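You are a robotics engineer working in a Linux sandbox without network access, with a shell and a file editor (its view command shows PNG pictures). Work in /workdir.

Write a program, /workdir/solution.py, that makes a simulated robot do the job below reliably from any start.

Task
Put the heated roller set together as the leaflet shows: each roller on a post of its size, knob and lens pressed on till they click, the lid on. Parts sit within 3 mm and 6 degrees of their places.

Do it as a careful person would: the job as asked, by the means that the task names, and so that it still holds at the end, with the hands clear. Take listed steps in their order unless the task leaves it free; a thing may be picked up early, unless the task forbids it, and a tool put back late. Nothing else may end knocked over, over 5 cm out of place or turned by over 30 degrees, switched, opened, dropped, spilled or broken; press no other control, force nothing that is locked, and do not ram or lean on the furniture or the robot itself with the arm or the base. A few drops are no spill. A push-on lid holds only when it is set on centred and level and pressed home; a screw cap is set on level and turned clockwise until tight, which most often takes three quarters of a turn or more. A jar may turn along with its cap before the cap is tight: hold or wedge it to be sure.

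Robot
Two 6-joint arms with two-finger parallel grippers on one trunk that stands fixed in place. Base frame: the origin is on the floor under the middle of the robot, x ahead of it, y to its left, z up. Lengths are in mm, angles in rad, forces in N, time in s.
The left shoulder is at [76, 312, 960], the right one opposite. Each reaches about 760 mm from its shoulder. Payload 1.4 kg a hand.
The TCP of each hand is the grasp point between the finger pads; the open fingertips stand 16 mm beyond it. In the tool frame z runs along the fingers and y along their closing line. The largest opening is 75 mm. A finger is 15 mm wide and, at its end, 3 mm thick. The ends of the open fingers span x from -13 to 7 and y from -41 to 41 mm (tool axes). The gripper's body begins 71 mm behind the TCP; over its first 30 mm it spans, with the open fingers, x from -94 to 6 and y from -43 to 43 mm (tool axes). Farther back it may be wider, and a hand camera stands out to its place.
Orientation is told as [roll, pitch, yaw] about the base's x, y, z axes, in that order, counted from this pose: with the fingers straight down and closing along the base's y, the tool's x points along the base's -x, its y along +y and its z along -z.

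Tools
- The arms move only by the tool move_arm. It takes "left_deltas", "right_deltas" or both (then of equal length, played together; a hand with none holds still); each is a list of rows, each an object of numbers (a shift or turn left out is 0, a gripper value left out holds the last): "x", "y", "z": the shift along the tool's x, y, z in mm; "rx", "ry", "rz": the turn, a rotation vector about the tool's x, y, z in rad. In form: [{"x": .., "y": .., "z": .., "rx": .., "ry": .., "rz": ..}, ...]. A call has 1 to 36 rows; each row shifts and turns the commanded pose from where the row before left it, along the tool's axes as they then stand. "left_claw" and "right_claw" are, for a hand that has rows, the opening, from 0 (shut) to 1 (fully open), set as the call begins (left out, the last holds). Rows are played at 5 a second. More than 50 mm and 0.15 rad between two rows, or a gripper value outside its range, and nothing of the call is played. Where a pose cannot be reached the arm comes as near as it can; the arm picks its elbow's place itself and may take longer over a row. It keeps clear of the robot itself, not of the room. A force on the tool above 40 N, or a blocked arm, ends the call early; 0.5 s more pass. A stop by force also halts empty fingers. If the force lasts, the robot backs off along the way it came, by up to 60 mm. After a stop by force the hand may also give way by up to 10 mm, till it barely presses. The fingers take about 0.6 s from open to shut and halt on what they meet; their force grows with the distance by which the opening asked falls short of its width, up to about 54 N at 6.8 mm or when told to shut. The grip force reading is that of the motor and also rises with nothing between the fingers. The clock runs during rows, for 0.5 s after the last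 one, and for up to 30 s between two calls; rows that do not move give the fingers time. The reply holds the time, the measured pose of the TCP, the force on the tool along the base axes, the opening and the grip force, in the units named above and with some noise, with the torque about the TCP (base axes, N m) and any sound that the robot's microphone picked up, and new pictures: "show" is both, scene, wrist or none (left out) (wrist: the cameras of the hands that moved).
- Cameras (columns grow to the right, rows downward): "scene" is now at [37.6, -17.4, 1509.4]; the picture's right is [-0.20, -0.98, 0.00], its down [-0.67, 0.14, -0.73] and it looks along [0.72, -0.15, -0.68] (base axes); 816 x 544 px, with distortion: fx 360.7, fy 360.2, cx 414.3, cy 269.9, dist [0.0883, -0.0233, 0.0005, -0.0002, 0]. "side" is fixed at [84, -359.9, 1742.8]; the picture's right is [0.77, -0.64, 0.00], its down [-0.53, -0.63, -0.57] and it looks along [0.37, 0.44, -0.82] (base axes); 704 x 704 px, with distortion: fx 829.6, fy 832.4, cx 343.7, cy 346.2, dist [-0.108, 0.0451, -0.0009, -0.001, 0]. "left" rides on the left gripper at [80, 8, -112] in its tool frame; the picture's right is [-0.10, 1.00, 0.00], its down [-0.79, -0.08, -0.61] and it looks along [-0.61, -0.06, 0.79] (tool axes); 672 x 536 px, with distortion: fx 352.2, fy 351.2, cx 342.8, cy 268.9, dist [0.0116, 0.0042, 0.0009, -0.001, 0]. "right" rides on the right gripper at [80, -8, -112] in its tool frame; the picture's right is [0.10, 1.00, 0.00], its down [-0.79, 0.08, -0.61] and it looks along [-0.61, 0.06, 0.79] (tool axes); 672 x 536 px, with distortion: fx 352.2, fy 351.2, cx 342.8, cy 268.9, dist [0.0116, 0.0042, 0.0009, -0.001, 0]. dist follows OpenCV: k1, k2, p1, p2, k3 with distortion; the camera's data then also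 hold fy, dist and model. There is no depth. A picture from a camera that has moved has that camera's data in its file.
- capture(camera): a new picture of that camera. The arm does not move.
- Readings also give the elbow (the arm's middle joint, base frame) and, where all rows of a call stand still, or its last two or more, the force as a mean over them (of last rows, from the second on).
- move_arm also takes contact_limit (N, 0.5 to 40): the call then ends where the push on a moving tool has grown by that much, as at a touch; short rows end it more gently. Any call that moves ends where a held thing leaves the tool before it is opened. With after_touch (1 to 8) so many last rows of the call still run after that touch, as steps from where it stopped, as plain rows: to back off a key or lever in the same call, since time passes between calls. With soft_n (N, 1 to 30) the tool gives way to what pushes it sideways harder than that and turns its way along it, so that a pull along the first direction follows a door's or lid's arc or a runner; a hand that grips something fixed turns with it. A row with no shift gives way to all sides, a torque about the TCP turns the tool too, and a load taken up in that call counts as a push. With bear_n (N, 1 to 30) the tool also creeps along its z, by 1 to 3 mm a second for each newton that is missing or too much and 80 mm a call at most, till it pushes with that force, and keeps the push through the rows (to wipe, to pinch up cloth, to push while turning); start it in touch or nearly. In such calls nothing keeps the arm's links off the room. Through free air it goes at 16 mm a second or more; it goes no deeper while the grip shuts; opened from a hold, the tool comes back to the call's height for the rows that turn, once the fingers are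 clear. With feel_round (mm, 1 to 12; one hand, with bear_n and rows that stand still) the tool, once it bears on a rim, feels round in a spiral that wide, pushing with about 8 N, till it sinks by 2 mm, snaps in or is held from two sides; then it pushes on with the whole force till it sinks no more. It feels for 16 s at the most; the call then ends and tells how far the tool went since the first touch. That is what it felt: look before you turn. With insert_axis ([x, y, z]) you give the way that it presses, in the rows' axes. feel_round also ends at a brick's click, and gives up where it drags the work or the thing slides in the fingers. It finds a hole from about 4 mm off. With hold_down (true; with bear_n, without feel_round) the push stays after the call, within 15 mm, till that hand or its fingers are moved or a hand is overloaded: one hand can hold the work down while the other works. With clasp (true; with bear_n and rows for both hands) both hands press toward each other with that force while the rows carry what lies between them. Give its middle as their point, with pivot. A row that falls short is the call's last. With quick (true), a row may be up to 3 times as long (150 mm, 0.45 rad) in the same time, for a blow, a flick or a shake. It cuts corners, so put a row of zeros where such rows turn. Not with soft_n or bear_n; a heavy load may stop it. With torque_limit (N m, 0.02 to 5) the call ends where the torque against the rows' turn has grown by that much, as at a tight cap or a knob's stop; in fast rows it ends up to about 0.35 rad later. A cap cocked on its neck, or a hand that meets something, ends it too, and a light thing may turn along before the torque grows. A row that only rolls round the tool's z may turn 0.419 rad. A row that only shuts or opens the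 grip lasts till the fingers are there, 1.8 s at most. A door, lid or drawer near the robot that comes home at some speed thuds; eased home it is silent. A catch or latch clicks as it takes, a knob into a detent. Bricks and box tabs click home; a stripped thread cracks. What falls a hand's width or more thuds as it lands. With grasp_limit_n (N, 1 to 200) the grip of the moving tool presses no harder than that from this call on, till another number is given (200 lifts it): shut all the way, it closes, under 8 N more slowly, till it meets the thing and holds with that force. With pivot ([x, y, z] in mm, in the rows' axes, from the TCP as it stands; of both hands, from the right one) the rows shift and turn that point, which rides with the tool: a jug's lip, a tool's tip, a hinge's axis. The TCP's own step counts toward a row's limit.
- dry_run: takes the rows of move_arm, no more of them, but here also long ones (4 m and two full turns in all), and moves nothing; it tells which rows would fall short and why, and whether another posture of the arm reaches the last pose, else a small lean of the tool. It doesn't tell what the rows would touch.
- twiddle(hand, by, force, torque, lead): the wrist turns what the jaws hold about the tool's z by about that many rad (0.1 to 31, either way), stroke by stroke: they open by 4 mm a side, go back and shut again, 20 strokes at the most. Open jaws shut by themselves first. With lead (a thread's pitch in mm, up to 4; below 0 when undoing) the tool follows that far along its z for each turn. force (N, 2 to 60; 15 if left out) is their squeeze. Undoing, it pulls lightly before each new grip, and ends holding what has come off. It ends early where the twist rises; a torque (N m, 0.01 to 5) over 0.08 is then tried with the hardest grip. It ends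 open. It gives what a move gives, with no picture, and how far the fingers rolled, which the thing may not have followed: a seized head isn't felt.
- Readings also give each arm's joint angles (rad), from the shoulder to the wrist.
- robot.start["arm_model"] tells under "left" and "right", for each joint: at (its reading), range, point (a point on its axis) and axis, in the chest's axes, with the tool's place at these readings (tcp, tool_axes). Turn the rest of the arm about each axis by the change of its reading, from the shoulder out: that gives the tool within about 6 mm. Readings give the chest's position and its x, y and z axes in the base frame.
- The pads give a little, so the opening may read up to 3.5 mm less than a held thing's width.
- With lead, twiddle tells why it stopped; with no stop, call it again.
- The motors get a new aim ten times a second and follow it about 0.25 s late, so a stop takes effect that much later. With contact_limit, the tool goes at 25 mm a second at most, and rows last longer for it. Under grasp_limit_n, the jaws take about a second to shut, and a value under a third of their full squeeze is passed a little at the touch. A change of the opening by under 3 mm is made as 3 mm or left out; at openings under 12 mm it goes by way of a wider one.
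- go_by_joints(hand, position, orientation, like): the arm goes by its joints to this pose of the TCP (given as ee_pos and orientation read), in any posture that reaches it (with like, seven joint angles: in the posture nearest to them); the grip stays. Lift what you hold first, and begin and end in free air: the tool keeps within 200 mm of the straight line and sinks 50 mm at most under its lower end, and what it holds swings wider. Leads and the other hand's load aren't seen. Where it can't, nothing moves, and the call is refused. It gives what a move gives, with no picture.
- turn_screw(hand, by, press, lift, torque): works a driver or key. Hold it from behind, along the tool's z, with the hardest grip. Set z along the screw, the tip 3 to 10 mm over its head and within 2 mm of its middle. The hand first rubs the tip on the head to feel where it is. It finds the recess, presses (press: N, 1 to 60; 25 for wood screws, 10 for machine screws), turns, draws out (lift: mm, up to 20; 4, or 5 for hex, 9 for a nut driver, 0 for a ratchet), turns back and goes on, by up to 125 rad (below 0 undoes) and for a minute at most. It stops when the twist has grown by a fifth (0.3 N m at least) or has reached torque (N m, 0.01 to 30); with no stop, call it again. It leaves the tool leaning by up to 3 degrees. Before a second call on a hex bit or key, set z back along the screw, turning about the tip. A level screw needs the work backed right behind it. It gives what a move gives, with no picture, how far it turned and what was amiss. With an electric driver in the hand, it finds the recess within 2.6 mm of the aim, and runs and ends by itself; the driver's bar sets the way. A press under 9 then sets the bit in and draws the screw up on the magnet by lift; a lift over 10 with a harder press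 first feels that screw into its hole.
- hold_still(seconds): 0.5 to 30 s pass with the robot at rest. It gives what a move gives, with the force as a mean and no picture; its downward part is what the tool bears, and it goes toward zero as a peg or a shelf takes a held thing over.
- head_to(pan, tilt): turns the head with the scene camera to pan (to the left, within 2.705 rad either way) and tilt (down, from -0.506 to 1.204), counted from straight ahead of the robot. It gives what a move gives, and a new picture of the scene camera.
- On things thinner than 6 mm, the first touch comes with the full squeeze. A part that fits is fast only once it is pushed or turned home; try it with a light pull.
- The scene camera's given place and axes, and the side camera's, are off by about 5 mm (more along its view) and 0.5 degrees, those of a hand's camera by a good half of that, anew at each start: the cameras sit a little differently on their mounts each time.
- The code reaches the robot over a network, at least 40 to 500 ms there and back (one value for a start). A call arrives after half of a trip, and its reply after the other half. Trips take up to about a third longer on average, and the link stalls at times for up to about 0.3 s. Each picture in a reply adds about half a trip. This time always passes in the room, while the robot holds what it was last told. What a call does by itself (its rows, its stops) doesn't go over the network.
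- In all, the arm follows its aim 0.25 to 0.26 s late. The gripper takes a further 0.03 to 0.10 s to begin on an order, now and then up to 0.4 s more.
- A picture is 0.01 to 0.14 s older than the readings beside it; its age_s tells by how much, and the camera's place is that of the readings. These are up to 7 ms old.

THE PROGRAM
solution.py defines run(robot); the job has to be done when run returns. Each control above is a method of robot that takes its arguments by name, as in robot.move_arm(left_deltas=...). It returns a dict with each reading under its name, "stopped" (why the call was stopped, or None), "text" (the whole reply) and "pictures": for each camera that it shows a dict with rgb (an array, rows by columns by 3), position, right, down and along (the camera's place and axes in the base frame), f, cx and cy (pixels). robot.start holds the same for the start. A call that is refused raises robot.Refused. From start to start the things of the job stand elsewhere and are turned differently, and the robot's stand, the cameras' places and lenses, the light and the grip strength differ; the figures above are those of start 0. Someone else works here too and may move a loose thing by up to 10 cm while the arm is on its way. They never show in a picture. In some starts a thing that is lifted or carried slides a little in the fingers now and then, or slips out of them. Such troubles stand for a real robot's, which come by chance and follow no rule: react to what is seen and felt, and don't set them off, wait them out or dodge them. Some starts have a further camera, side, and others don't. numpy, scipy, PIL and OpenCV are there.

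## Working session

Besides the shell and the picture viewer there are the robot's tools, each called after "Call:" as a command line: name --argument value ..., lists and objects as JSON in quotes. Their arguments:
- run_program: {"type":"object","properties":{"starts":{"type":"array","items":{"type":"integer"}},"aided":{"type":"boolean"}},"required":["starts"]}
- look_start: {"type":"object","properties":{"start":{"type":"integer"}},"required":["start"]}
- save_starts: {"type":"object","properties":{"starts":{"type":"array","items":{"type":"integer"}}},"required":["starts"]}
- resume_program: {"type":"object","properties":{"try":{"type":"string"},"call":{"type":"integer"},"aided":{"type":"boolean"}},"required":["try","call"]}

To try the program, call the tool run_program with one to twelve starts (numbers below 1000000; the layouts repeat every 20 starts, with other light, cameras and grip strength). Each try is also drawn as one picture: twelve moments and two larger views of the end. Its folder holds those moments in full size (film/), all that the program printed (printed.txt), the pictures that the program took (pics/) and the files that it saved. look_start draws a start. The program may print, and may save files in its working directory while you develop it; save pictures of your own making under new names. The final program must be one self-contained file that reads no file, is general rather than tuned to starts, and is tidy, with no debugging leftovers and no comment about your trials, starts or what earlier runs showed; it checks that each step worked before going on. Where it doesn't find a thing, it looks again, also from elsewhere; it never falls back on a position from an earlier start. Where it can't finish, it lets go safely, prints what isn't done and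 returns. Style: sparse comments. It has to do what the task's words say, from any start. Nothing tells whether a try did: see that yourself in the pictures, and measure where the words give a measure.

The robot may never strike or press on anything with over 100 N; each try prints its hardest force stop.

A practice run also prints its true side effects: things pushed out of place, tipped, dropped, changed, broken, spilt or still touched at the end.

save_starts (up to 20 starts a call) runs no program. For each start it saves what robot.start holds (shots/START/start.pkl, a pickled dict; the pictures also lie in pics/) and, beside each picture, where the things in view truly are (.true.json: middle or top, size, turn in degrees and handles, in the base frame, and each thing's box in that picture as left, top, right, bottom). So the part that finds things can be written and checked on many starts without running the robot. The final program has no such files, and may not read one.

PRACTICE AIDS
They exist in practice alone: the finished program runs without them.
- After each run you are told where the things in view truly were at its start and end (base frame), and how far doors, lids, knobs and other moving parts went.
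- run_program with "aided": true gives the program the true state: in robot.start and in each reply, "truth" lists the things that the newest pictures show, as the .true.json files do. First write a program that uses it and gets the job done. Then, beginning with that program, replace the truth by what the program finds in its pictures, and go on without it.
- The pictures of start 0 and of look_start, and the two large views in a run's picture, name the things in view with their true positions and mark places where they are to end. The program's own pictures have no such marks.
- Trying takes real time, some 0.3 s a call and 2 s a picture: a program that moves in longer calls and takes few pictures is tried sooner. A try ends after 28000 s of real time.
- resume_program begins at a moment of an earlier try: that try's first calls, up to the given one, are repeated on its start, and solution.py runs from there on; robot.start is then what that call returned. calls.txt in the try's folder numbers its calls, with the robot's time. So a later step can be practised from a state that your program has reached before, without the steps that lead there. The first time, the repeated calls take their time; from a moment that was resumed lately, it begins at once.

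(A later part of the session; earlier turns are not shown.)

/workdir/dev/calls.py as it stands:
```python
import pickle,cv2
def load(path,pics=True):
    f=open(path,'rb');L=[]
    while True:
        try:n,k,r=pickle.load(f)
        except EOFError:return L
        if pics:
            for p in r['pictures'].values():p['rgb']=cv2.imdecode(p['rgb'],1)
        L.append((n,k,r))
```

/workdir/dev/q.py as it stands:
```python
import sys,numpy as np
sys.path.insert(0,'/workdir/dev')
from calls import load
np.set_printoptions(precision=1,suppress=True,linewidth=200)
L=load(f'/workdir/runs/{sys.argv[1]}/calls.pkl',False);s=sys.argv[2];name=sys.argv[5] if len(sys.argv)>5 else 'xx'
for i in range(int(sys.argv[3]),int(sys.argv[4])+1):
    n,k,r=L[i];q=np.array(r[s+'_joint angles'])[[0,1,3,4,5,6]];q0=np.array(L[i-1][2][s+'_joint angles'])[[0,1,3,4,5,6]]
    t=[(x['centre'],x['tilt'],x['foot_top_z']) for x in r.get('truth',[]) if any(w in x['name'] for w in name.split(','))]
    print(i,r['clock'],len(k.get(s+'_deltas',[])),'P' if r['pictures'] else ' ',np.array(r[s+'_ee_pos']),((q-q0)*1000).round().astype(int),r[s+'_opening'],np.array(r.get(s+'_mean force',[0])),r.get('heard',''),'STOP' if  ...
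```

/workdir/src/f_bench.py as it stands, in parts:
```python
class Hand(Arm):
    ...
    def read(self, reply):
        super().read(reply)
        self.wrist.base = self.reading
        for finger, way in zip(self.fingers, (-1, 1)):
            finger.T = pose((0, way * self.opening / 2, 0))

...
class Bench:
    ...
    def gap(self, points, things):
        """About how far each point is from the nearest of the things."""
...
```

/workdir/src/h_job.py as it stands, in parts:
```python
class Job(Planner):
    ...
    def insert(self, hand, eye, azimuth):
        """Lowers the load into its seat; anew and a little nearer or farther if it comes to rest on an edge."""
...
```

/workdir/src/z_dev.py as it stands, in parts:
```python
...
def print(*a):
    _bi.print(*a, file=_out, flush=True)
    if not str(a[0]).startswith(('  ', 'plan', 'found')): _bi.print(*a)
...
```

Call:
run_program --starts '[20,21,22,23,24,25,26,27,28,29,30,31]' --aided true

```text
start 20: the program ran to its end; ended at 782 s after 287 calls; force stops 0; side effects: none; picture: runs/014_start20/film.png
truly, at the start (base frame, mm): large roller middle [503.0, 257.0, 779.0], turned 180.0 degrees; large roller middle [503.0, 187.0, 779.0], turned 180.0 degrees; medium roller middle [503.0, 119.0, 779.0], turned 180.0 degrees; medium roller middle [503.0, 55.0, 779.0], turned 180.0 degrees; small roller middle [503.0, -45.0, 779.0], turned 180.0 degrees; small roller middle [503.0, -103.0, 779.0], turned 180.0 degrees; pin cup middle [503.0, -197.0, 774.0], turned 180.0 degrees; roller lid middle [661.0, -110.0, 793.0], turned -90.0 degrees; heat knob middle [553.0, -140.0, 757.0], turned 180.0 degrees; lamp lens middle [563.0, -200.0, 758.0], turned 180.0 degrees; hair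 towel middle [576.0, 576.0, 763.0], its own corners [[556.0, 567.0, 745.0], [682.0, 479.0, 748.0], [667.0, 660.0, 745.0], [465.0, 712.0, 745.0]], 33% lying open
truly, at the end (base frame, mm): large roller middle [625.0, 228.0, 815.0], turned 179.0 degrees; large roller middle [685.0, 227.0, 815.0], turned -172.0 degrees; medium roller middle [624.0, 177.0, 815.0], turned -160.0 degrees; medium roller middle [685.0, 178.0, 815.0], turned -150.0 degrees; small roller middle [625.0, 134.0, 815.0], turned -141.0 degrees; small roller middle [685.0, 134.0, 815.0], turned -133.0 degrees; pin cup middle [655.0, 90.0, 810.0], turned -106.0 degrees; roller lid middle [655.0, 160.0, 829.0], turned -90.0 degrees; heat knob middle [574.0, 100.0, 793.0], turned -160.0 degrees; lamp lens middle [574.0, 235.0, 794.0], turned -128.0 degrees
The roller set is put together.
calls 287 clock 782.0 real 1603 cpu 149

start 21: the program ran to its end; ended at 753 s after 338 calls; force stops 0; side effects: none; picture: runs/014_start21/film.png
truly, at the start (base frame, mm): large roller middle [503.0, 257.0, 779.0], turned 180.0 degrees; large roller middle [503.0, 187.0, 779.0], turned 180.0 degrees; medium roller middle [503.0, 119.0, 779.0], turned 180.0 degrees; medium roller middle [503.0, 55.0, 779.0], turned 180.0 degrees; small roller middle [503.0, -45.0, 779.0], turned 180.0 degrees; small roller middle [503.0, -103.0, 779.0], turned 180.0 degrees; pin cup middle [503.0, -197.0, 774.0], turned 180.0 degrees; roller lid middle [661.0, -110.0, 793.0], turned -90.0 degrees; heat knob middle [553.0, -140.0, 757.0], turned 180.0 degrees; lamp lens middle [563.0, -200.0, 758.0], turned 180.0 degrees; green work board middle [575.0, 25.0, 744.0], turned -90.0 degrees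; roller heater middle [638.0, 160.0, 791.0], turned -90.0 degrees
truly, at the end (base frame, mm): large roller middle [625.0, 227.0, 815.0], turned 179.0 degrees; large roller middle [684.0, 227.0, 815.0], turned -172.0 degrees; medium roller middle [685.0, 178.0, 815.0], turned -159.0 degrees; medium roller middle [625.0, 178.0, 815.0], turned -153.0 degrees; small roller middle [624.0, 133.0, 815.0], turned -150.0 degrees; small roller middle [685.0, 134.0, 815.0], turned -132.0 degrees; pin cup middle [654.0, 90.0, 810.0], turned -121.0 degrees; roller lid middle [655.0, 159.0, 829.0], turned -90.0 degrees; heat knob middle [573.0, 100.0, 793.0], turned -160.0 degrees; lamp lens middle [573.0, 235.0, 794.0], turned -131.0 degrees
Trying again: the heater is not where it was.
The roller set is put together.
calls 338 clock 752.6 real 1633 cpu 162

start 22: the program ran to its end; ended at 706 s after 313 calls; force stops 0; side effects: none; picture: runs/014_start22/film.png
truly, at the start (base frame, mm): large roller middle [503.0, 257.0, 779.0], turned 180.0 degrees; large roller middle [503.0, 187.0, 779.0], turned 180.0 degrees; medium roller middle [503.0, 119.0, 779.0], turned 180.0 degrees; medium roller middle [503.0, 55.0, 779.0], turned 180.0 degrees; small roller middle [503.0, -45.0, 779.0], turned 180.0 degrees; small roller middle [503.0, -103.0, 779.0], turned 180.0 degrees; pin cup middle [503.0, -197.0, 774.0], turned 180.0 degrees; roller lid middle [661.0, -110.0, 793.0], turned -90.0 degrees; heat knob middle [553.0, -140.0, 757.0], turned 180.0 degrees; lamp lens middle [563.0, -200.0, 758.0], turned 180.0 degrees; green work board middle [575.0, 25.0, 744.0], turned -90.0 degrees; roller heater middle [638.0, 160.0, 791.0], turned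 -90.0 degrees
truly, at the end (base frame, mm): large roller middle [625.0, 228.0, 815.0], turned 178.0 degrees; large roller middle [684.0, 228.0, 815.0], turned -170.0 degrees; medium roller middle [685.0, 178.0, 815.0], turned -159.0 degrees; medium roller middle [625.0, 178.0, 815.0], turned -153.0 degrees; small roller middle [685.0, 134.0, 815.0], turned -147.0 degrees; small roller middle [624.0, 134.0, 815.0], turned -144.0 degrees; pin cup middle [654.0, 90.0, 810.0], turned -105.0 degrees; roller lid middle [654.0, 159.0, 829.0], turned -90.0 degrees; heat knob middle [573.0, 100.0, 793.0], turned -160.0 degrees; lamp lens middle [573.0, 235.0, 794.0], turned -130.0 degrees
The roller set is put together.
calls 313 clock 706.2 real 1568 cpu 154

start 23: the program ran to its end; ended at 885 s after 398 calls; force stops 1, the hardest at 40 N; side effects: none; picture: runs/014_start23/film.png
truly, at the start (base frame, mm): large roller middle [503.0, 257.0, 779.0], turned 180.0 degrees; large roller middle [503.0, 187.0, 779.0], turned 180.0 degrees; medium roller middle [503.0, 119.0, 779.0], turned 180.0 degrees; medium roller middle [503.0, 55.0, 779.0], turned 180.0 degrees; small roller middle [503.0, -45.0, 779.0], turned 180.0 degrees; small roller middle [503.0, -103.0, 779.0], turned 180.0 degrees; pin cup middle [503.0, -197.0, 774.0], turned 180.0 degrees; roller lid middle [661.0, -110.0, 793.0], turned -90.0 degrees; heat knob middle [553.0, -140.0, 757.0], turned 180.0 degrees; lamp lens middle [563.0, -200.0, 758.0], turned 180.0 degrees; green work board middle [575.0, 25.0, 744.0], turned -90.0 degrees; roller heater middle [638.0, 160.0, 791.0], turned -90.0 degrees
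truly, at the end (base frame, mm): large roller middle [685.0, 228.0, 815.0], turned 179.0 degrees; large roller middle [624.0, 227.0, 815.0], turned -174.0 degrees; medium roller middle [624.0, 178.0, 815.0], turned -160.0 degrees; medium roller middle [685.0, 178.0, 815.0], turned -153.0 degrees; small roller middle [624.0, 134.0, 815.0], turned -146.0 degrees; small roller middle [685.0, 134.0, 815.0], turned -130.0 degrees; pin cup middle [655.0, 90.0, 810.0], turned -107.0 degrees; roller lid middle [654.0, 160.0, 829.0], turned -90.0 degrees; heat knob middle [573.0, 100.0, 793.0], turned -157.0 degrees; lamp lens middle [573.0, 235.0, 794.0], turned -127.0 degrees; hair towel middle [576.0, 576.0, 763.0], its own corners [[556.0, 567.0, 745.0], [682.0, 479.0, 748.0], [667.0, 660.0, 745.0], [465.0, 712.0, 745.0]], 33% lying open
Trying again: the lens has not clicked.
Trying again: the right arm was held up.
Trying again: the left arm was held up.
The roller set is put together.
calls 398 clock 885.4 real 1823 cpu 190

start 24: the program ran to its end; ended at 781 s after 350 calls; force stops 0; side effects: none; picture: runs/014_start24/film.png
truly, at the start (base frame, mm): large roller middle [503.0, 257.0, 779.0], turned 180.0 degrees; large roller middle [503.0, 187.0, 779.0], turned 180.0 degrees; medium roller middle [503.0, 119.0, 779.0], turned 180.0 degrees; medium roller middle [503.0, 55.0, 779.0], turned 180.0 degrees; small roller middle [503.0, -45.0, 779.0], turned 180.0 degrees; small roller middle [503.0, -103.0, 779.0], turned 180.0 degrees; pin cup middle [503.0, -197.0, 774.0], turned 180.0 degrees; roller lid middle [661.0, -110.0, 793.0], turned -90.0 degrees; heat knob middle [553.0, -140.0, 757.0], turned 180.0 degrees; lamp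 lens middle [563.0, -200.0, 758.0], turned 180.0 degrees; hair towel middle [576.0, 576.0, 763.0], its own corners [[556.0, 567.0, 745.0], [682.0, 479.0, 748.0], [667.0, 660.0, 745.0], [465.0, 712.0, 745.0]], 33% lying open
truly, at the end (base frame, mm): large roller middle [684.0, 228.0, 815.0], turned 180.0 degrees; large roller middle [625.0, 227.0, 815.0], turned -172.0 degrees; medium roller middle [685.0, 178.0, 815.0], turned -159.0 degrees; medium roller middle [625.0, 178.0, 815.0], turned -153.0 degrees; small roller middle [685.0, 134.0, 815.0], turned -147.0 degrees; small roller middle [624.0, 134.0, 815.0], turned -135.0 degrees; pin cup middle [655.0, 90.0, 810.0], turned -160.0 degrees; roller lid middle [655.0, 160.0, 829.0], turned -90.0 degrees; heat knob middle [574.0, 100.0, 793.0], turned -160.0 degrees; lamp lens middle [574.0, 235.0, 794.0], turned -126.0 degrees; hair towel middle [576.0, 576.0, 763.0], its own corners [[556.0, 567.0, 745.0], [682.0, 479.0, 748.0], [667.0, 660.0, 745.0], [465.0, 712.0, 745.0]], 33% lying open
Trying again: the lens has not clicked.
Trying again: the lens has not clicked.
The roller set is put together.
calls 350 clock 781.3 real 1665 cpu 172

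start 25: the program ran to its end; ended at 826 s after 307 calls; force stops 0; side effects: none; picture: runs/014_start25/film.png
truly, at the start (base frame, mm): large roller middle [503.0, 257.0, 779.0], turned 180.0 degrees; large roller middle [503.0, 187.0, 779.0], turned 180.0 degrees; medium roller middle [503.0, 119.0, 779.0], turned 180.0 degrees; medium roller middle [503.0, 55.0, 779.0], turned 180.0 degrees; small roller middle [503.0, -45.0, 779.0], turned 180.0 degrees; small roller middle [503.0, -103.0, 779.0], turned 180.0 degrees; pin cup middle [503.0, -197.0, 774.0], turned 180.0 degrees; roller lid middle [661.0, -110.0, 793.0], turned -90.0 degrees; heat knob middle [553.0, -140.0, 757.0], turned 180.0 degrees; lamp lens middle [563.0, -200.0, 758.0], turned 180.0 degrees; green work board middle [575.0, 25.0, 744.0], turned -90.0 degrees; roller heater middle [638.0, 160.0, 791.0], turned -90.0 degrees
truly, at the end (base frame, mm): large roller middle [625.0, 228.0, 815.0], turned 178.0 degrees; large roller middle [685.0, 228.0, 815.0], turned -172.0 degrees; medium roller middle [624.0, 178.0, 815.0], turned -159.0 degrees; medium roller middle [685.0, 178.0, 815.0], turned -151.0 degrees; small roller middle [685.0, 134.0, 815.0], turned -147.0 degrees; small roller middle [475.0, -86.0, 761.0], turned -136.0 degrees; pin cup middle [503.0, -197.0, 774.0], turned 180.0 degrees; roller lid middle [661.0, -110.0, 793.0], turned -90.0 degrees; heat knob middle [553.0, -140.0, 757.0], turned 180.0 degrees; lamp lens middle [563.0, -200.0, 758.0], turned 180.0 degrees; hair towel middle [576.0, 576.0, 763.0], its own corners [[556.0, 567.0, 745.0], [682.0, 479.0, 748.0], [667.0, 660.0, 745.0], [465.0, 712.0, 745.0]], 33% lying open
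Trying again: the small roller has slipped out.
Trying again: the small roller was not found.
Trying again: the small roller is not where it was.
Trying again: the small roller is not where it was.
Trying again: the small roller was not found.
Trying again: the small roller was not found.
Stopped: the small roller was not found.
Not done: small roller, pin cup, lens, knob, lid.
calls 307 clock 825.7 real 1492 cpu 159

start 26: the program ran to its end; ended at 810 s after 324 calls; force stops 0; side effects: none; picture: runs/014_start26/film.png
truly, at the start (base frame, mm): large roller middle [503.0, 257.0, 779.0], turned 180.0 degrees; large roller middle [503.0, 187.0, 779.0], turned 180.0 degrees; medium roller middle [503.0, 119.0, 779.0], turned 180.0 degrees; medium roller middle [503.0, 55.0, 779.0], turned 180.0 degrees; small roller middle [503.0, -45.0, 779.0], turned 180.0 degrees; small roller middle [503.0, -103.0, 779.0], turned 180.0 degrees; pin cup middle [503.0, -197.0, 774.0], turned 180.0 degrees; roller lid middle [661.0, -110.0, 793.0], turned -90.0 degrees; heat knob middle [553.0, -140.0, 757.0], turned 180.0 degrees; lamp lens middle [563.0, -200.0, 758.0], turned 180.0 degrees; green work board middle [575.0, 25.0, 744.0], turned -90.0 degrees; roller heater middle [638.0, 160.0, 791.0], turned -90.0 degrees
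truly, at the end (base frame, mm): large roller middle [685.0, 228.0, 815.0], turned 179.0 degrees; large roller middle [625.0, 228.0, 815.0], turned -173.0 degrees; medium roller middle [685.0, 177.0, 815.0], turned -159.0 degrees; medium roller middle [624.0, 178.0, 815.0], turned -153.0 degrees; small roller middle [625.0, 134.0, 815.0], turned -149.0 degrees; small roller middle [685.0, 134.0, 815.0], turned -132.0 degrees; pin cup middle [654.0, 89.0, 810.0], turned -160.0 degrees; roller lid middle [655.0, 160.0, 829.0], turned -90.0 degrees; heat knob middle [574.0, 100.0, 793.0], turned -160.0 degrees; lamp lens middle [574.0, 235.0, 794.0], turned -128.0 degrees; hair towel middle [576.0, 576.0, 763.0], its own corners [[556.0, 567.0, 745.0], [682.0, 479.0, 748.0], [667.0, 660.0, 745.0], [465.0, 712.0, 745.0]], 33% lying open
The roller set is put together.
calls 324 clock 809.6 real 1722 cpu 171

start 27: the program ran to its end; ended at 836 s after 340 calls; force stops 0; side effects: none; picture: runs/014_start27/film.png
truly, at the start (base frame, mm): large roller middle [503.0, 257.0, 779.0], turned 180.0 degrees; large roller middle [503.0, 187.0, 779.0], turned 180.0 degrees; medium roller middle [503.0, 119.0, 779.0], turned 180.0 degrees; medium roller middle [503.0, 55.0, 779.0], turned 180.0 degrees; small roller middle [503.0, -45.0, 779.0], turned 180.0 degrees; small roller middle [503.0, -103.0, 779.0], turned 180.0 degrees; pin cup middle [503.0, -197.0, 774.0], turned 180.0 degrees; roller lid middle [661.0, -110.0, 793.0], turned -90.0 degrees; heat knob middle [553.0, -140.0, 757.0], turned 180.0 degrees; lamp lens middle [563.0, -200.0, 758.0], turned 180.0 degrees; hair towel middle [576.0, 576.0, 763.0], its own corners [[556.0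, 567.0, 745.0], [682.0, 479.0, 748.0], [667.0, 660.0, 745.0], [465.0, 712.0, 745.0]], 33% lying open
truly, at the end (base frame, mm): large roller middle [684.0, 229.0, 815.0], turned -178.0 degrees; large roller middle [625.0, 228.0, 815.0], turned -173.0 degrees; medium roller middle [685.0, 178.0, 815.0], turned -158.0 degrees; medium roller middle [625.0, 178.0, 815.0], turned -152.0 degrees; small roller middle [685.0, 134.0, 815.0], turned -147.0 degrees; small roller middle [624.0, 133.0, 815.0], turned -142.0 degrees; pin cup middle [655.0, 90.0, 810.0], turned -106.0 degrees; roller lid middle [654.0, 160.0, 829.0], turned -90.0 degrees; heat knob middle [574.0, 100.0, 793.0], turned -160.0 degrees; lamp lens middle [573.0, 235.0, 794.0], turned -130.0 degrees; hair towel middle [576.0, 576.0, 763.0], its own corners [[556.0, 567.0, 745.0], [682.0, 479.0, 748.0], [667.0, 660.0, 745.0], [465.0, 712.0, 745.0]], 33% lying open
Trying again: the pin cup is not where it was.
The roller set is put together.
calls 340 clock 835.7 real 1764 cpu 170

start 28: the program ran to its end; ended at 730 s after 314 calls; force stops 0; side effects: none; picture: runs/014_start28/film.png
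truly, at the start (base frame, mm): large roller middle [503.0, 257.0, 779.0], turned 180.0 degrees; large roller middle [503.0, 187.0, 779.0], turned 180.0 degrees; medium roller middle [503.0, 119.0, 779.0], turned 180.0 degrees; medium roller middle [503.0, 55.0, 779.0], turned 180.0 degrees; small roller middle [503.0, -45.0, 779.0], turned 180.0 degrees; small roller middle [503.0, -103.0, 779.0], turned 180.0 degrees; pin cup middle [503.0, -197.0, 774.0], turned 180.0 degrees; roller lid middle [661.0, -110.0, 793.0], turned -90.0 degrees; heat knob middle [553.0, -140.0, 757.0], turned 180.0 degrees; lamp lens middle [563.0, -200.0, 758.0], turned 180.0 degrees; green work board middle [575.0, 25.0, 744.0], turned -90.0 degrees; roller heater middle [638.0, 160.0, 791.0], turned -90.0 degrees
truly, at the end (base frame, mm): large roller middle [625.0, 227.0, 815.0], turned 177.0 degrees; large roller middle [685.0, 228.0, 815.0], turned -173.0 degrees; medium roller middle [625.0, 178.0, 815.0], turned -160.0 degrees; medium roller middle [685.0, 177.0, 815.0], turned -162.0 degrees; small roller middle [625.0, 134.0, 815.0], turned -148.0 degrees; small roller middle [684.0, 134.0, 815.0], turned -133.0 degrees; pin cup middle [655.0, 90.0, 810.0], turned -160.0 degrees; roller lid middle [654.0, 159.0, 829.0], turned -90.0 degrees; heat knob middle [574.0, 100.0, 793.0], turned -160.0 degrees; lamp lens middle [574.0, 235.0, 794.0], turned -128.0 degrees; hair towel middle [576.0, 576.0, 763.0], its own corners [[556.0, 567.0, 745.0], [682.0, 479.0, 748.0], [667.0, 660.0, 745.0], [465.0, 712.0, 745.0]], 33% lying open
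The roller set is put together.
calls 314 clock 729.5 real 1627 cpu 154

start 29: the program ran to its end; ended at 840 s after 349 calls; force stops 0; side effects: none; picture: runs/014_start29/film.png
truly, at the start (base frame, mm): large roller middle [503.0, 257.0, 779.0], turned 180.0 degrees; large roller middle [503.0, 187.0, 779.0], turned 180.0 degrees; medium roller middle [503.0, 119.0, 779.0], turned 180.0 degrees; medium roller middle [503.0, 55.0, 779.0], turned 180.0 degrees; small roller middle [503.0, -45.0, 779.0], turned 180.0 degrees; small roller middle [503.0, -103.0, 779.0], turned 180.0 degrees; pin cup middle [503.0, -197.0, 774.0], turned 180.0 degrees; roller lid middle [661.0, -110.0, 793.0], turned -90.0 degrees; heat knob middle [553.0, -140.0, 757.0], turned 180.0 degrees; lamp lens middle [563.0, -200.0, 758.0], turned 180.0 degrees; hair towel middle [576.0, 576.0, 763.0], its own corners [[556.0, 567.0, 745.0], [682.0, 479.0, 748.0], [667.0, 660.0, 745.0], [465.0, 712.0, 745.0]], 33% lying open
truly, at the end (base frame, mm): large roller middle [625.0, 228.0, 815.0], turned -159.0 degrees; large roller middle [684.0, 228.0, 815.0], turned -171.0 degrees; medium roller middle [685.0, 178.0, 815.0], turned -158.0 degrees; medium roller middle [624.0, 178.0, 815.0], turned -151.0 degrees; small roller middle [685.0, 134.0, 815.0], turned -146.0 degrees; small roller middle [625.0, 134.0, 815.0], turned -144.0 degrees; pin cup middle [655.0, 90.0, 810.0], turned -106.0 degrees; roller lid middle [654.0, 159.0, 829.0], turned -90.0 degrees; heat knob middle [574.0, 100.0, 793.0], turned -160.0 degrees; lamp lens middle [574.0, 235.0, 794.0], turned -130.0 degrees; hair towel middle [576.0, 576.0, 763.0], its own corners [[556.0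, 567.0, 745.0], [682.0, 479.0, 748.0], [667.0, 660.0, 745.0], [465.0, 712.0, 745.0]], 33% lying open
Trying again: the large roller is not where it was.
Trying again: the lens has not clicked.
The roller set is put together.
calls 349 clock 839.5 real 1837 cpu 170

start 30: the program ran to its end; ended at 667 s after 300 calls; force stops 0; side effects: none; picture: runs/014_start30/film.png
truly, at the start (base frame, mm): large roller middle [503.0, 257.0, 779.0], turned 180.0 degrees; large roller middle [503.0, 187.0, 779.0], turned 180.0 degrees; medium roller middle [503.0, 119.0, 779.0], turned 180.0 degrees; medium roller middle [503.0, 55.0, 779.0], turned 180.0 degrees; small roller middle [503.0, -45.0, 779.0], turned 180.0 degrees; small roller middle [503.0, -103.0, 779.0], turned 180.0 degrees; pin cup middle [503.0, -197.0, 774.0], turned 180.0 degrees; roller lid middle [661.0, -110.0, 793.0], turned -90.0 degrees; heat knob middle [553.0, -140.0, 757.0], turned 180.0 degrees; lamp lens middle [563.0, -200.0, 758.0], turned 180.0 degrees; hair towel middle [576.0, 576.0, 763.0], its own corners [[556.0, 567.0, 745.0], [682.0, 479.0, 748.0], [667.0, 660.0, 745.0], [465.0, 712.0, 745.0]], 33% lying open
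truly, at the end (base frame, mm): large roller middle [625.0, 228.0, 815.0], turned 179.0 degrees; large roller middle [684.0, 228.0, 815.0], turned -170.0 degrees; medium roller middle [685.0, 178.0, 815.0], turned -158.0 degrees; medium roller middle [625.0, 177.0, 815.0], turned -153.0 degrees; small roller middle [685.0, 133.0, 815.0], turned -147.0 degrees; small roller middle [624.0, 133.0, 815.0], turned -135.0 degrees; pin cup middle [654.0, 90.0, 810.0], turned -107.0 degrees; roller lid middle [655.0, 159.0, 829.0], turned -90.0 degrees; heat knob middle [573.0, 100.0, 793.0], turned -160.0 degrees; lamp lens middle [574.0, 235.0, 794.0], turned -131.0 degrees; hair towel middle [576.0, 576.0, 763.0], its own corners [[556.0, 567.0, 745.0], [682.0, 479.0, 748.0], [667.0, 660.0, 745.0], [465.0, 712.0, 745.0]], 33% lying open
The roller set is put together.
calls 300 clock 667.4 real 1567 cpu 153

start 31: the program ran to its end; ended at 671 s after 294 calls; force stops 0; side effects: none; picture: runs/014_start31/film.png
truly, at the start (base frame, mm): large roller middle [503.0, 257.0, 779.0], turned 180.0 degrees; large roller middle [503.0, 187.0, 779.0], turned 180.0 degrees; medium roller middle [503.0, 119.0, 779.0], turned 180.0 degrees; medium roller middle [503.0, 55.0, 779.0], turned 180.0 degrees; small roller middle [503.0, -45.0, 779.0], turned 180.0 degrees; small roller middle [503.0, -103.0, 779.0], turned 180.0 degrees; pin cup middle [503.0, -197.0, 774.0], turned 180.0 degrees; roller lid middle [661.0, -110.0, 793.0], turned -90.0 degrees; heat knob middle [553.0, -140.0, 757.0], turned 180.0 degrees; lamp lens middle [563.0, -200.0, 758.0], turned 180.0 degrees; hair towel middle [576.0, 576.0, 763.0], its own corners [[556.0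, 567.0, 745.0], [682.0, 479.0, 748.0], [667.0, 660.0, 745.0], [465.0, 712.0, 745.0]], 33% lying open
truly, at the end (base frame, mm): large roller middle [624.0, 228.0, 815.0], turned 178.0 degrees; large roller middle [685.0, 228.0, 815.0], turned -172.0 degrees; medium roller middle [625.0, 178.0, 815.0], turned -159.0 degrees; medium roller middle [685.0, 178.0, 815.0], turned -152.0 degrees; small roller middle [685.0, 133.0, 815.0], turned -147.0 degrees; small roller middle [624.0, 134.0, 815.0], turned -144.0 degrees; pin cup middle [655.0, 89.0, 810.0], turned -110.0 degrees; roller lid middle [654.0, 159.0, 829.0], turned -90.0 degrees; heat knob middle [573.0, 100.0, 793.0], turned -160.0 degrees; lamp lens middle [573.0, 235.0, 794.0], turned -111.0 degrees; hair towel middle [576.0, 576.0, 763.0], its own corners [[556.0, 567.0, 745.0], [682.0, 479.0, 748.0], [667.0, 660.0, 745.0], [465.0, 712.0, 745.0]], 33% lying open
The roller set is put together.
calls 294 clock 670.7 real 1556 cpu 137
```

```bash
cd /workdir; awk '/plan small/{c++} c>=2' runs/014_start25/log.txt | cut -c1-190 | head -22; n=$(grep -B3 'slipped out' runs/014_start25/log.txt | grep -o '#[0-9]*' | tail -1 | tr -d '#'); python3 dev/q.py 014_start25 left $((n-3)) $((n+4)) small | cut -c1-260
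```

```text
plan small roller left 0.5 [ 40.  -42.5  -5.8] False
    look #111 l [ 1.2  4.3 -0.2 -1.  -0.8  0.2] [1.2 1.7 1.7] sma:92/1.0 pin:65/0.8 len:23/1.0 kno:15/1.0 lid:221/0.9
    look #113 l [ 1.2  2.5 -0.  -0.8 -0.8  0.5] [ 1.2 -0.1  1.8] sma:104/1.0 pin:68/0.8 len:16/1.0 kno:15/0.9 lid:184/0.9
    align [ 0.1 -1.7  2.1] None
    grasp miss [ 0.  -1.6  0.1]
    opening 22.8
    look #116 l [ 0.4  2.6  0.3 -0.6 -1.   0.5] [0.6 0.1 2.3] sma:100/0.9 pin:71/0.7 len:3/0.0 kno:14/0.9 lid:132/0.9
   #117 STOPPED stopped in row 8 (left hand): the held thing left the tool; the commanded pose is now the measured one
Trying again: the small roller has slipped out.
    look #120 r [-4.7  1.1 -1.6  1.2 -1.8 -1.2] [ 0.4 -0.1  0.9] med:2/1.0 sma:12/0.9 pin:68/0.8 len:12/1.0 kno:35/1.0 lid:156/0.9
    look #123 l [-0.7  5.3 -1.  -1.3 -1.  -0.4] [-0.2  1.6  1.4] pin:25/0.9 len:19/1.0 kno:31/1.0 lid:96/0.9
    look #126 r [-5.1 -1.7 -2.2  1.8 -0.9 -1.3] [-0.  -0.1  0.6] hea:16/0.6 med:2/1.0 pin:71/0.9 len:24/0.7 kno:36/1.0 lid:162/0.9
    look #129 l [-2.6  4.1 -0.8 -0.9 -1.3 -0.2] [-0.6  1.5  1.3] hea:15/0.9 sma:35/0.9 pin:35/1.0 len:14/1.0 kno:30/1.0 lid:82/1.0
    look #131 l [-1.   2.5 -2.6 -0.6 -1.5 -0. ] [ 0.3 -0.3 -0.3] hea:37/0.9 lar:24/0.9 lar:50/0.9 med:20/0.9 sma:39/0.9 pin:29/1.0 len:19/0.9 kno:22/1.0 lid:104/0.9
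    look #134 r [-4.   2.9 -3.5  0.6 -2.2 -1.1] [ 0.4  0.4 -0.7] hea:35/1.0 lar:6/0.3 lar:41/0.8 med:2/1.0 med:36/0.8 pin:45/1.0 len:13/0.9 kno:23/1.0 lid:152/1.0
    look #137 l [-1.4  3.  -3.8 -0.6 -1.7 -0.3] [-0.1  0.5 -1.4] lid:13/0.9
    look #140 r [-3.7  1.9 -2.4  0.8 -2.7 -1.2] [-0.9 -0.2 -0.4] pin:9/0.9 kno:22/1.0 lid:31/1.0
    look #143 l [ 0.8  2.6 -4.6 -0.1 -1.  -0.4] [ 0.4 -0.8 -1.9] hea:36/1.0 lar:34/0.9 lar:47/0.9 med:27/1.0 med:44/0.9 sma:33/0.8
    look #146 r [-3.4  1.2 -3.3  0.2 -2.2 -1. ] [ 0.2  0.  -1. ] pin:36/1.0 len:19/1.0 kno:18/1.0 lid:87/1.0
    look #149 l [ 0.6  3.1 -3.5 -0.8 -1.  -0.3] [ 0.1 -0.3 -0.9] hea:18/0.9 lar:35/0.8 lar:56/0.9 med:31/0.9 med:53/0.9 sma:44/1.0 pin:31/1.0 len:19/0.9 kno:22/1.0 lid:149/0.9
    look #152 r [-5.   2.9 -3.9  0.9 -1.8 -1.1] [-0.3  0.6 -1.1] hea:37/0.9 lar:26/0.9 lar:34/0.9 med:25/0.8 med:45/0.8 sma:32/0.8 kno:11/1.0 lid:197/1.0
Trying again: the small roller was not found.
114 249.5 7   [ 503.6 -105.   805. ] [  0  47  42 -87   0   3] 47.2 [-0.  -0.4  1.1]   [([685.0, 134.0, 815.0], 0, [784.0, 847.0]), ([503.0, -103.0, 779.0], 0, [748.0, 811.0])]
115 251.6 6   [ 503.7 -104.7  804.6] [0 2 0 0 0 0] 22.8 [-1.6  1.2  1.9]   [([685.0, 134.0, 815.0], 0, [784.0, 847.0]), ([503.0, -104.0, 780.0], 1, [748.0, 811.0])]
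116 252.4 1 P [ 503.7 -104.7  804.5] [ 0  0  0  0 -1  0] 22.8 [-2.3  1.4  2.3]   [([685.0, 134.0, 815.0], 0, [784.0, 847.0]), ([503.0, -104.0, 780.0], 1, [748.0, 811.0])]
117 256.2 21   [515.  -83.6 908.5] [ -37 -133 -171  296   14   16] 0.0 [0]  STOP [([685.0, 134.0, 815.0], 0, [784.0, 847.0]), ([475.0, -86.0, 761.0], 90, [745.0, 776.0])]
118 262.5 25   [ 282.9  339.9 1016.6] [ -867 -1033   844   712   -23  -175] 0.0 [-0.2 -0.3 -1.6]   [([685.0, 134.0, 815.0], 0, [784.0, 847.0]), ([475.0, -86.0, 761.0], 90, [745.0, 776.0])]
119 266.6 0   [ 283.1  339.7 1017.1] [ 0  0 -1  0  0  0] 0.0 [-0.   0.  -1.3]   [([685.0, 134.0, 815.0], 0, [784.0, 847.0]), ([475.0, -86.0, 761.0], 90, [745.0, 776.0])]
120 267.5 0 P [ 283.2  339.7 1017.1] [2 0 0 0 0 0] 0.0 [-0.1  0.2 -1.2]   [([685.0, 134.0, 815.0], 0, [784.0, 847.0]), ([475.0, -86.0, 761.0], 90, [745.0, 776.0])]
121 272.9 0   [ 283.4  339.6 1017.5] [-2  0 -2  0  0  0] 0.0 [ 0.1 -0.2 -1. ]   [([685.0, 134.0, 815.0], 0, [784.0, 847.0]), ([475.0, -86.0, 761.0], 90, [745.0, 776.0])]
```

```bash
cd /workdir; for s in 23 24 29; do echo == $s; awk '/plan press/{f=1} /plan knob/{f=0} f' runs/014_start$s/log.txt | grep -v 'look #' | cut -c1-150 | head -32; done
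```

```text
== 23
plan press left 20.0 -6.342326467843701
    align [ 1.1 -1.5  2. ] None
    align [-1.4  0.  -0.6] None
    align [ 0.5 -0.5  0.9] None
    press 5 [-0.1  0.4  5.1] False [ 1.7 -1.3  1.7]
    press 17 [ 1.  -0.1 17.1] False [ 1.8 -0.8 -1.5]
    press 23 [-0.1 -0.1 23.2] False [-0.5 -0.4 -4.4]
    press 28 [-0.5 -0.3 27.6] False [-1.8  0.9 -7.9]
   #228 STOPPED stopped in row 5 (left hand): the arm was blocked (hand on something outside); the commanded pose is now the measured one
    press 34 [-0.7 -0.9  5.3] False [ 3.2 -0.4  0.3]
    seated? [ 1.6  0.5 -0.1] [-0.8 -3.9] 47.1 (np.int64(21), np.float64(1.0))
Trying again: the lens has not clicked.
    seated? [ 1.4  0.6 -0.1] [-0.8 -3.8] 47.0 (np.int64(14), np.float64(0.8571428571428571))
    seated? [ 1.4  0.6 -0.1] [-0.8 -3.8] 47.0 (np.int64(14), np.float64(0.8571428571428571))
plan press left 28.0 -6.269677512711837
    align [ 1.6 -0.1 -0.5] None
    align [-0.3  0.7 -0.5] None
    press 5 [-0.7 -0.1  3.6] False [-0.4  0.4  2.8]
   #246 heard snap
    press 17 [-2.  -0.1 15.1] True [-3.2  1.3 -1.3]
    seated? [ 1.1  0.8 -0.3] [-1.6 -4.7] 47.0 (np.int64(20), np.float64(1.0))
    seated? [0.2 0.  0.2] [ 0.  -0.7] 0.1 (np.int64(21), np.float64(1.0))
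plan press left 28.0 -20.9381776675465
    align [-0.5 -1.2  0.7] None
    align [-0.1  0.9 -0.4] None
    press 5 [-3.5  1.3  3.6] False [-1.9  1.2  1. ]
   #308 heard snap
    press 17 [-2.1  0.2 16.6] True [-3.2  3.  -2.8]
    seated? [-0.8  0.4  1.6] [-1.2  0.6] 16.5 (np.int64(58), np.float64(1.0))
    seated? [-0.8  0.4  1.6] [-1.2  0.6] 16.5 (np.int64(58), np.float64(1.0))
plan lid right 5.5 [ 48.   -0.3 -16.9] (array([543.8, -79.2, 746.7]), -17)
    align [ 1.5 -3.6  2.1] -0.1
== 24
plan press left 20.0 -9.862768181154472
    align [-0.3 -1.5  0.5] None
    align [-1.1 -0.3 -2.3] None
    press 5 [-2.4  0.2  3.2] False [ 0.1 -0.4  1.9]
    press 17 [-0.7  0.1 13.9] False [ 0.8 -0.6 -1.4]
    press 23 [-2.9  0.2 21.5] False [ 0.1 -1.2 -3. ]
    press 28 [-1.7  0.8 26.6] False [-2.4 -1.5 -6.8]
   #212 STOPPED stopped in row 4 (left hand): the arm was blocked (hand on something outside); the commanded pose is now the measured one
    press 34 [-1.  -0.3  6.3] False [ 2.4 -1.6  0.7]
    seated? [ 1.8  0.1 -0. ] [-1.1 -3.4] 53.5 (np.int64(23), np.float64(0.9130434782608695))
Trying again: the lens has not clicked.
    seated? [ 1.7  0.2 -0. ] [-1.2 -3.2] 53.4 (np.int64(13), np.float64(1.0))
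    seated? [ 1.7  0.2 -0. ] [-1.2 -3.2] 53.4 (np.int64(13), np.float64(1.0))
plan press left 28.0 -9.841891343586727
    align [ 2.4 -2.   1.6] None
    align [ 0.1  0.  -1. ] None
    press 5 [0.4 0.2 4.5] False [0.7 0.3 1.9]
    press 17 [-0.8  0.3 17.8] False [-0.6  0.9 -2.1]
    press 23 [-2.   0.2 23.5] False [-3.7  1.5 -5.5]
    press 28 [-1.3 -0.1 27.8] False [ -6.5   1.5 -11.4]
   #234 STOPPED stopped in row 4 (left hand): the arm was blocked (hand on something outside); the commanded pose is now the measured one
    press 34 [-1.8 -1.6  6.3] False [ 0.7  0.3 -0. ]
    seated? [2.3 0.5 0.1] [-2.7 -4.7] 53.4 (np.int64(22), np.float64(1.0))
Trying again: the lens has not clicked.
    seated? [ 0.3 -0.1  0.7] [ 0.2 -0.4] -0.0 (np.int64(13), np.float64(1.0))
    seated? [ 0.3 -0.1  0.7] [ 0.2 -0.4] -0.0 (np.int64(13), np.float64(1.0))
plan press left 20.0 -9.904198428423102
    align [-1.9  0.2  0.5] None
    align [ 0.3 -0.5 -0.1] None
    press 5 [-0.9 -0.2  4.9] False [-0.5 -0.8  2.2]
   #251 heard snap
    press 17 [-0.8  0.  16. ] True [-3.2 -0.6 -1.3]
== 29
plan press left 20.0 -7.850042177837737
    align [ 1.5 -0.2  3. ] None
    align [-0.4  0.  -2.1] None
    press 5 [-0.6 -0.1  3.4] False [2.7 0.3 0.5]
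    press 17 [ 0.9 -0.5 14.5] False [ 3.8  1.4 -3.9]
    press 23 [-2.6  0.3 22. ] False [ 3.1  1.3 -6.3]
    press 28 [-1.5 -0.2 26.3] False [ -0.1   2.4 -11.3]
   #222 STOPPED stopped in row 5 (left hand): the arm was blocked (hand on something outside); the commanded pose is now the measured one
    press 34 [-2.7  0.3  4.7] False [ 5.4  0.4 -0.5]
    seated? [0.7 0.5 1.3] [-3.5 -3.7] 53.2 (np.int64(23), np.float64(0.9130434782608695))
Trying again: the lens has not clicked.
    seated? [ 0.3 -0.1  0.6] [ 0.  -0.7] -0.0 (np.int64(13), np.float64(1.0))
    seated? [ 0.3 -0.1  0.6] [ 0.  -0.7] -0.0 (np.int64(13), np.float64(1.0))
plan press left 28.0 -7.8964368009478525
    align [-0.8 -1.1 -2. ] None
    align [-1.1 -0.3 -2. ] None
    press 5 [0.5 0.1 6.5] False [ 0.2 -0.9  0.6]
   #238 heard snap
    press 17 [ 0.1  0.3 15.3] True [-2.1 -0.6 -4. ]
    seated? [0.  0.5 0.6] [-1.  -2.8] -0.4 (np.int64(23), np.float64(1.0))
    seated? [0.  0.5 0.6] [-1.  -2.8] -0.4 (np.int64(23), np.float64(1.0))
plan press left 24.0 -22.253731523151878
    align [-0.7  2.2 -1. ] None
    align [ 0.4 -0.2 -1.6] None
    press 5 [-4.   1.4  2.7] False [-1.1  0.6 -1. ]
   #278 heard snap
    press 17 [ 1.6 -0.8 17.4] True [-1.8  2.7 -5.7]
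    seated? [-0.5  0.3  1.5] [-2.   1.1] 22.3 (np.int64(52), np.float64(1.0))
    seated? [-0.5  0.3  1.5] [-2.   1.1] 22.3 (np.int64(52), np.float64(1.0))
plan lid right 5.5 [ 48.    1.1 -19.6] (array([525.9, -95.2, 747.1]), -20)
    align [2.6 1.1 5.2] -0.1
    align [ 1.   0.5 -0.4] -0.1
```

```bash
cd /workdir; cat > dev/pr.py <<'E'
import sys,re,glob,numpy as np
sys.path.insert(0,'/workdir/dev')
from calls import load
for d in sys.argv[1:]:
    txt=open(d+'/log.txt').read();L=None
    for blk in re.split(r'(?=^plan )',txt,flags=re.M):
        if blk.startswith('plan lens'):who='lens'
        if blk.startswith('plan knob'):who='knob'
        if blk.startswith('plan press'):
            ps=re.findall(r'press (\d+) \[(.*?)\] (\w+) \[(.*?)\]',blk);L=L or load(d+'/calls.pkl',False)
            ns=[int(x) for x in re.findall(r'look #(\d+)',blk)];gap=[(a,b) for a,b in zip(ns,ns[1:]) if b-a>6]
            tl=''
            if gap:
                a,b=gap[0] if len(gap)==1 else [g for g in gap if any(L[i][2].get('left_mean force',[0,0,0])[2]>10 for i in range(*g))][0]
                tl=''.join(str(min(9,t['tilt'])) for i in range(a,b) for t in L[i][2].get('truth',[]) if who in t['name'])
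            print(d[5:],who,blk.split()[3][:2],'tilt',tl,' | '.join(f"{p[0]}{'*' if p[2]=='True' else ''} f{float(p[1].split()[0]):.0f},{float(p[1].split()[1]):.0f} ({','.join(p[3].split()[:2])})" for p in ps[:3]),[p[0] for p in ps if p[2]=='True'] or 'FAIL')
E
python3 dev/pr.py runs/014_* runs/013_start{8,9,11,12,14,16,19} | sort -k2,2 -s | cut -c1-150
```

```text
014_start20 knob 28 tilt 0000100 5 f-1,0 (-0.9,0.2) | 17* f-3,1 (-2.7,1.) ['17']
014_start21 knob 28 tilt 00003100 5 f-3,1 (2.9,-0.2) | 17 f-1,0 (2.6,0.4) | 23* f-3,1 (0.8,1.2) ['23']
014_start22 knob 24 tilt 0000000 5 f1,-0 (0.9,-0.4) | 17* f-0,-0 (-1.1,0.) ['17']
014_start23 knob 28 tilt 0000100 5 f-4,1 (-1.9,1.2) | 17* f-2,0 (-3.2,3.) ['17']
014_start24 knob 28 tilt 00004000 5 f1,-1 (-1.1,0.4) | 17 f0,0 (-3.5,0.7) | 23* f-1,1 (-5.9,1.5) ['23']
014_start26 knob 28 tilt 0000000 5 f-0,-0 (-0.2,-0.7) | 17* f-0,0 (-2.6,-0.4) ['17']
014_start27 knob 24 tilt 00000000 5 f-2,1 (1.7,0.3) | 17 f1,-0 (0.1,-0.8) | 23* f-2,1 (-2.,0.) ['23']
014_start28 knob 28 tilt 0000000 5 f-1,0 (0.5,0.5) | 17* f-4,1 (-1.5,1.) ['17']
014_start29 knob 24 tilt 0000100 5 f-4,1 (-1.1,0.6) | 17* f2,-1 (-1.8,2.7) ['17']
014_start30 knob 28 tilt 0000000 5 f-2,1 (-1.1,0.4) | 17* f-1,0 (-3.3,1.3) ['17']
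014_start31 knob 28 tilt 0000000 5 f-0,0 (0.4,0.9) | 17* f-0,0 (-0.8,3.) ['17']
013_start8 knob 28 tilt 9999998400 5 f-1,0 (0.3,-0.2) | 17 f-4,1 (-1.4,0.1) | 23 f-4,1 (-2.6,0.3) FAIL
013_start9 knob 28 tilt 9900000000 5 f0,-1 (-0.3,3.) | 17 f-2,-0 (-2.1,4.) | 23 f-3,0 (-4.8,4.7) FAIL
013_start11 knob 28 tilt 0000000 5 f-0,0 (-0.4,-0.9) | 17* f-1,0 (-2.3,-0.6) ['17']
013_start12 knob 24 tilt 0000000 5 f1,-0 (1.,-0.6) | 17* f2,-0 (-0.6,-0.9) ['17']
013_start14 knob 24 tilt 9999999999 5 f0,-0 (-1.3,0.5) | 17 f1,-0 (-4.3,1.3) | 23 f-3,1 (-5.7,0.8) FAIL
013_start19 knob 28 tilt 00001000 5 f-2,1 (1.6,1.) | 17 f-1,0 (-0.2,1.1) | 23* f-2,1 (-2.,1.4) ['23']
014_start20 lens 20 tilt 002176500 5 f2,-0 (0.,-0.5) | 17 f-1,-0 (-3.1,-1.1) | 23 f-1,0 (-4.1,-1.5) ['28']
014_start21 lens 20 tilt 0010000 5 f0,0 (0.9,-0.2) | 17* f1,0 (0.,0.4) ['17']
014_start22 lens 20 tilt 018966500 5 f-1,0 (1.6,-0.7) | 17 f-2,1 (-2.6,-1.5) | 23 f-1,1 (-3.6,-1.5) ['28']
014_start23 lens 20 tilt 0244889990 5 f-0,0 (1.7,-1.3) | 17 f1,-0 (1.8,-0.8) | 23 f-0,-0 (-0.5,-0.4) FAIL
014_start23 lens 28 tilt 0057000 5 f-1,-0 (-0.4,0.4) | 17* f-2,-0 (-3.2,1.3) ['17']
014_start24 lens 20 tilt 0031787990 5 f-2,0 (0.1,-0.4) | 17 f-1,0 (0.8,-0.6) | 23 f-3,0 (0.1,-1.2) FAIL
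014_start24 lens 28 tilt 0367787890 5 f0,0 (0.7,0.3) | 17 f-1,0 (-0.6,0.9) | 23 f-2,0 (-3.7,1.5) FAIL
014_start24 lens 20 tilt 0110400 5 f-1,-0 (-0.5,-0.8) | 17* f-1,0 (-3.2,-0.6) ['17']
014_start26 lens 20 tilt 0010400 5 f-1,0 (-0.4,0.) | 17* f-1,0 (-3.5,0.4) ['17']
014_start27 lens 20 tilt 0111776300 5 f1,-0 (0.,0.5) | 17 f-0,-0 (-3.4,0.8) | 23 f-1,-0 (-4.2,0.9) ['34']
014_start28 lens 24 tilt 0021200 5 f-1,0 (-2.,-0.7) | 17* f-1,1 (-4.3,-1.3) ['17']
014_start29 lens 20 tilt 0010888980 5 f-1,-0 (2.7,0.3) | 17 f1,-0 (3.8,1.4) | 23 f-3,0 (3.1,1.3) FAIL
014_start29 lens 28 tilt 0021000 5 f0,0 (0.2,-0.9) | 17* f0,0 (-2.1,-0.6) ['17']
014_start30 lens 20 tilt 0121776300 5 f-0,0 (-2.,-1.2) | 17 f-3,0 (-5.6,-1.3) | 23 f-1,0 (-6.,-1.8) ['34']
014_start31 lens 20 tilt 0042100 5 f-0,1 (-0.8,0.1) | 17* f1,0 (-2.8,0.3) ['17']
013_start8 lens 24 tilt 0131100 5 f-2,0 (0.2,-0.5) | 17* f-4,1 (-1.9,-0.9) ['17']
013_start9 lens 20 tilt 002077500 5 f-1,0 (-0.7,1.3) | 17 f0,-0 (-3.9,2.4) | 23 f-1,-0 (-4.,3.1) ['28']
013_start11 lens 20 tilt 0111000 5 f-0,-0 (-0.3,-0.4) | 17* f-1,-0 (-2.5,-0.9) ['17']
013_start12 lens 20 tilt 0011400 5 f-0,-0 (0.4,0.2) | 17* f1,-0 (-2.,0.8) ['17']
013_start14 lens 20 tilt 0010000 5 f-0,0 (-0.3,-0.9) | 17* f1,1 (-1.6,-1.4) ['17']
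013_start16 lens 20 tilt 001176400 5 f-1,0 (-0.3,-0.5) | 17 f-2,0 (-3.6,-0.8) | 23 f-0,0 (-5.4,-0.7) ['28']
013_start19 lens 20 tilt 0111776300 5 f-2,0 (-0.4,1.5) | 17 f1,-0 (-2.9,2.4) | 23 f-0,-0 (-4.1,1.8) ['34']
```

```bash
cd /workdir; awk '/plan lid/{f=1} f' runs/014_start23/log.txt | cut -c1-190 | head -34; grep -B8 -A6 'heater is not' runs/014_start21/log.txt | cut -c1-190
```

```text
plan lid right 5.5 [ 48.   -0.3 -16.9] (array([543.8, -79.2, 746.7]), -17)
    look #314 r [ 4.  -5.7  4.1  0.7 -0.4 -0.5] [ 0.2 -0.4  1.2] lid:291/0.8
    look #316 r [ 3.  -6.1  4.4  0.5 -0.  -0.6] [-0.6 -0.7  1.5] lid:263/0.7
    align [ 1.5 -3.6  2.1] -0.1
    look #318 r [ 2.4 -6.7  4.8  0.4  0.  -0.7] [-1.1 -1.1  1.8] lid:260/0.7
    align [ 2.  -1.4  3.5] 0.1
    grasp miss [1.6 0.5 1.9]
    opening 69.5
    look #322 r [ 2.7 -6.9  4.1  0.5  0.1 -0.7] [-1.  -1.4  1.2] lid:246/0.8
    look #324 r [ 0.6 -5.8  4.4  0.8 -0.4 -0.8] [-0.8 -0.9  0.8] sma:3/0.7 pin:17/0.2 lid:247/0.9 | err [ 0.6 -2.3  1.7] tilt 2/1.9
    down [-0.3 -0.2 -0.4] [ 0.2 -0.3] [-1.4  0.4  4.1]
    look #330 r [ 3.1 -2.7  4.7  1.4 -1.3 -0.5] [1.2 1.8 1.3] pin:16/0.2 lid:296/0.7
plan lid left 1.2 [ 44.  -17.9  -0.5] False
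    look #333 l [-1.1 -5.2 -3.  -1.5 -4.8  3.8] [0.5 2.4 0.3] pin:6/0.5 lid:302/0.6
    look #335 l [-0.6 -8.5 -3.6 -1.5 -4.2  4. ] [ 1.  -0.8 -0.1] pin:15/0.1 lid:265/0.7
    align [ 0.1 -0.4 -2.2] 0.2
    grasp miss [-1.8  0.5 -2.1]
    opening 69.5
    look #339 l [-0.6 -8.4 -4.3 -1.5 -4.5  4.1] [ 0.9 -0.7 -0.7] pin:15/0.6 lid:227/0.8
    look #342 r [ 5.3 -4.8  1.8  0.7  0.8  0.3] [-0.2  0.1  0.1] hea:18/0.8 lar:21/1.0 med:18/0.9 sma:26/1.0 pin:15/0.7 len:11/0.8 kno:20/1.0 lid:174/0.7 | err [ 1.   0.8 -0.6] tilt 3/3.2
    look #349 r [ 5.5 -4.8  1.9  0.6  0.9  0.3] [-0.1  0.1  0.1] hea:18/0.8 lar:18/1.0 med:14/1.0 sma:14/1.0 pin:11/0.6 len:11/0.8 kno:20/0.9 lid:164/0.6 | err [-0.5  0.6 -0.7] tilt 4/4.7
    align [-12.7   3.5  -4. ] 0.1
Trying again: the left arm was held up.
    look #356 l [-3.6 -4.3  0.1 -2.6 -2.6  3.8] [-0.1  0.2  0.1] lid:226/0.5 | err [-2.   1.6 -1.3] tilt 5/7.8
    down [-1.4 -0.9 -2.1] [ 0.6 -0.3] [-7.9  5.5 12.1]
    look #362 l [-2.7 -4.8  1.3 -2.8 -2.3  4. ] [0.8 0.3 1.3] lid:255/0.9
    look #364 l [-4.1 -3.9  0.1 -2.9 -3.   3.9] [-0.  -1.1 -0. ] hea:17/0.9 lar:15/0.8 lar:57/0.9 med:43/0.9 med:61/0.9 sma:46/0.9 sma:57/0.9 pin:22/0.9 len:12/0.8 kno:19/0.9 lid:113/0.9
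plan lid left 1.2 [ 52.  -39.8  -0.5] False
    look #366 l [-3.2 -4.7 -0.8 -2.2 -2.6  3.9] [ 0.   0.8 -0.6] lid:258/0.9
    look #368 l [-2.2 -5.  -0.6 -2.2 -2.5  3.8] [ 1.2  0.4 -0.1] lid:264/0.8
    align [ 2.1 -2.5  4.8] -0.1
    look #373 l [-3.2 -4.5 -1.2 -2.2 -2.6  3.9] [ 0.2  0.8 -0.6] lid:266/0.8
    align [ 0.  -0.  -0.4] 0.1
    grasp miss [ 0.5 -0.1 -2. ]
    look #285 l [-5.  18.8  5.2 -2.9 -1.7  0.6] [1.6 2.1 3. ] lid:268/0.9
    align [ 0.8 -0.4 -2.9] 0.1
    grasp miss [ 1.4 -1.2  2.7]
    opening 69.1
    look #288 l [-6.6 18.7  4.5 -2.8 -1.8  0.5] [-0.   2.1  2.2] lid:250/0.8
     took turn_camera 132 282
    look #291 r [-32.1   9.  -10.7  -0.1  -9.3  -3.6] [-9.3 -1.6 -5.4] hea:18/0.8 lar:14/1.0 med:17/0.9 sma:22/1.0 pin:14/0.4 len:9/0.6 kno:19/0.9 lid:185/0.6 | err [ 2.2  0.5 -1.4] tilt 2/2
    look #294 r [-32.1   8.8 -10.7  -0.1  -9.3  -3.6] [-9.2 -1.8 -5.5] hea:18/0.0 lar:15/0.0 med:21/0.0 sma:22/0.0 pin:10/0.0 len:9/0.0 kno:19/0.0 lid:178/0.1 | err [ 2.2  2.1 -1.4] tilt 1/1
Trying again: the heater is not where it was.
    look #297 l [-0.9 18.5 -0.3 -2.5 -1.4  0.3] [-0.3 -0.1  0.3] lid:252/0.8 | err [0.2 0.3 0.8] tilt 1/0.5
    down [-2.7 -0.8  0.1] [0.4 0.2] [-0.2 -0.2  2.9]
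    look #303 l [ 0.7 18.1  0.3 -2.7 -1.4  0.5] [ 1.4 -0.9  1.1] lid:290/0.9
    look #305 l [-2.4 14.6 -0.8 -1.4 -1.9 -0.5] [-0.4 -1.9 -0.5] hea:17/0.9 lar:19/0.6 lar:67/1.0 med:41/1.0 med:61/0.9 sma:48/1.0 sma:58/0.9 pin:23/0.7 len:10/0.9 kno:21/0.9 lid:116/1.0
plan lid left 1.5 [ 56.  -38.    1.7] False
    look #307 l [ 0.3 19.4 -1.  -2.6 -1.4  0.7] [0.1 0.6 0. ] lid:246/0.9
```

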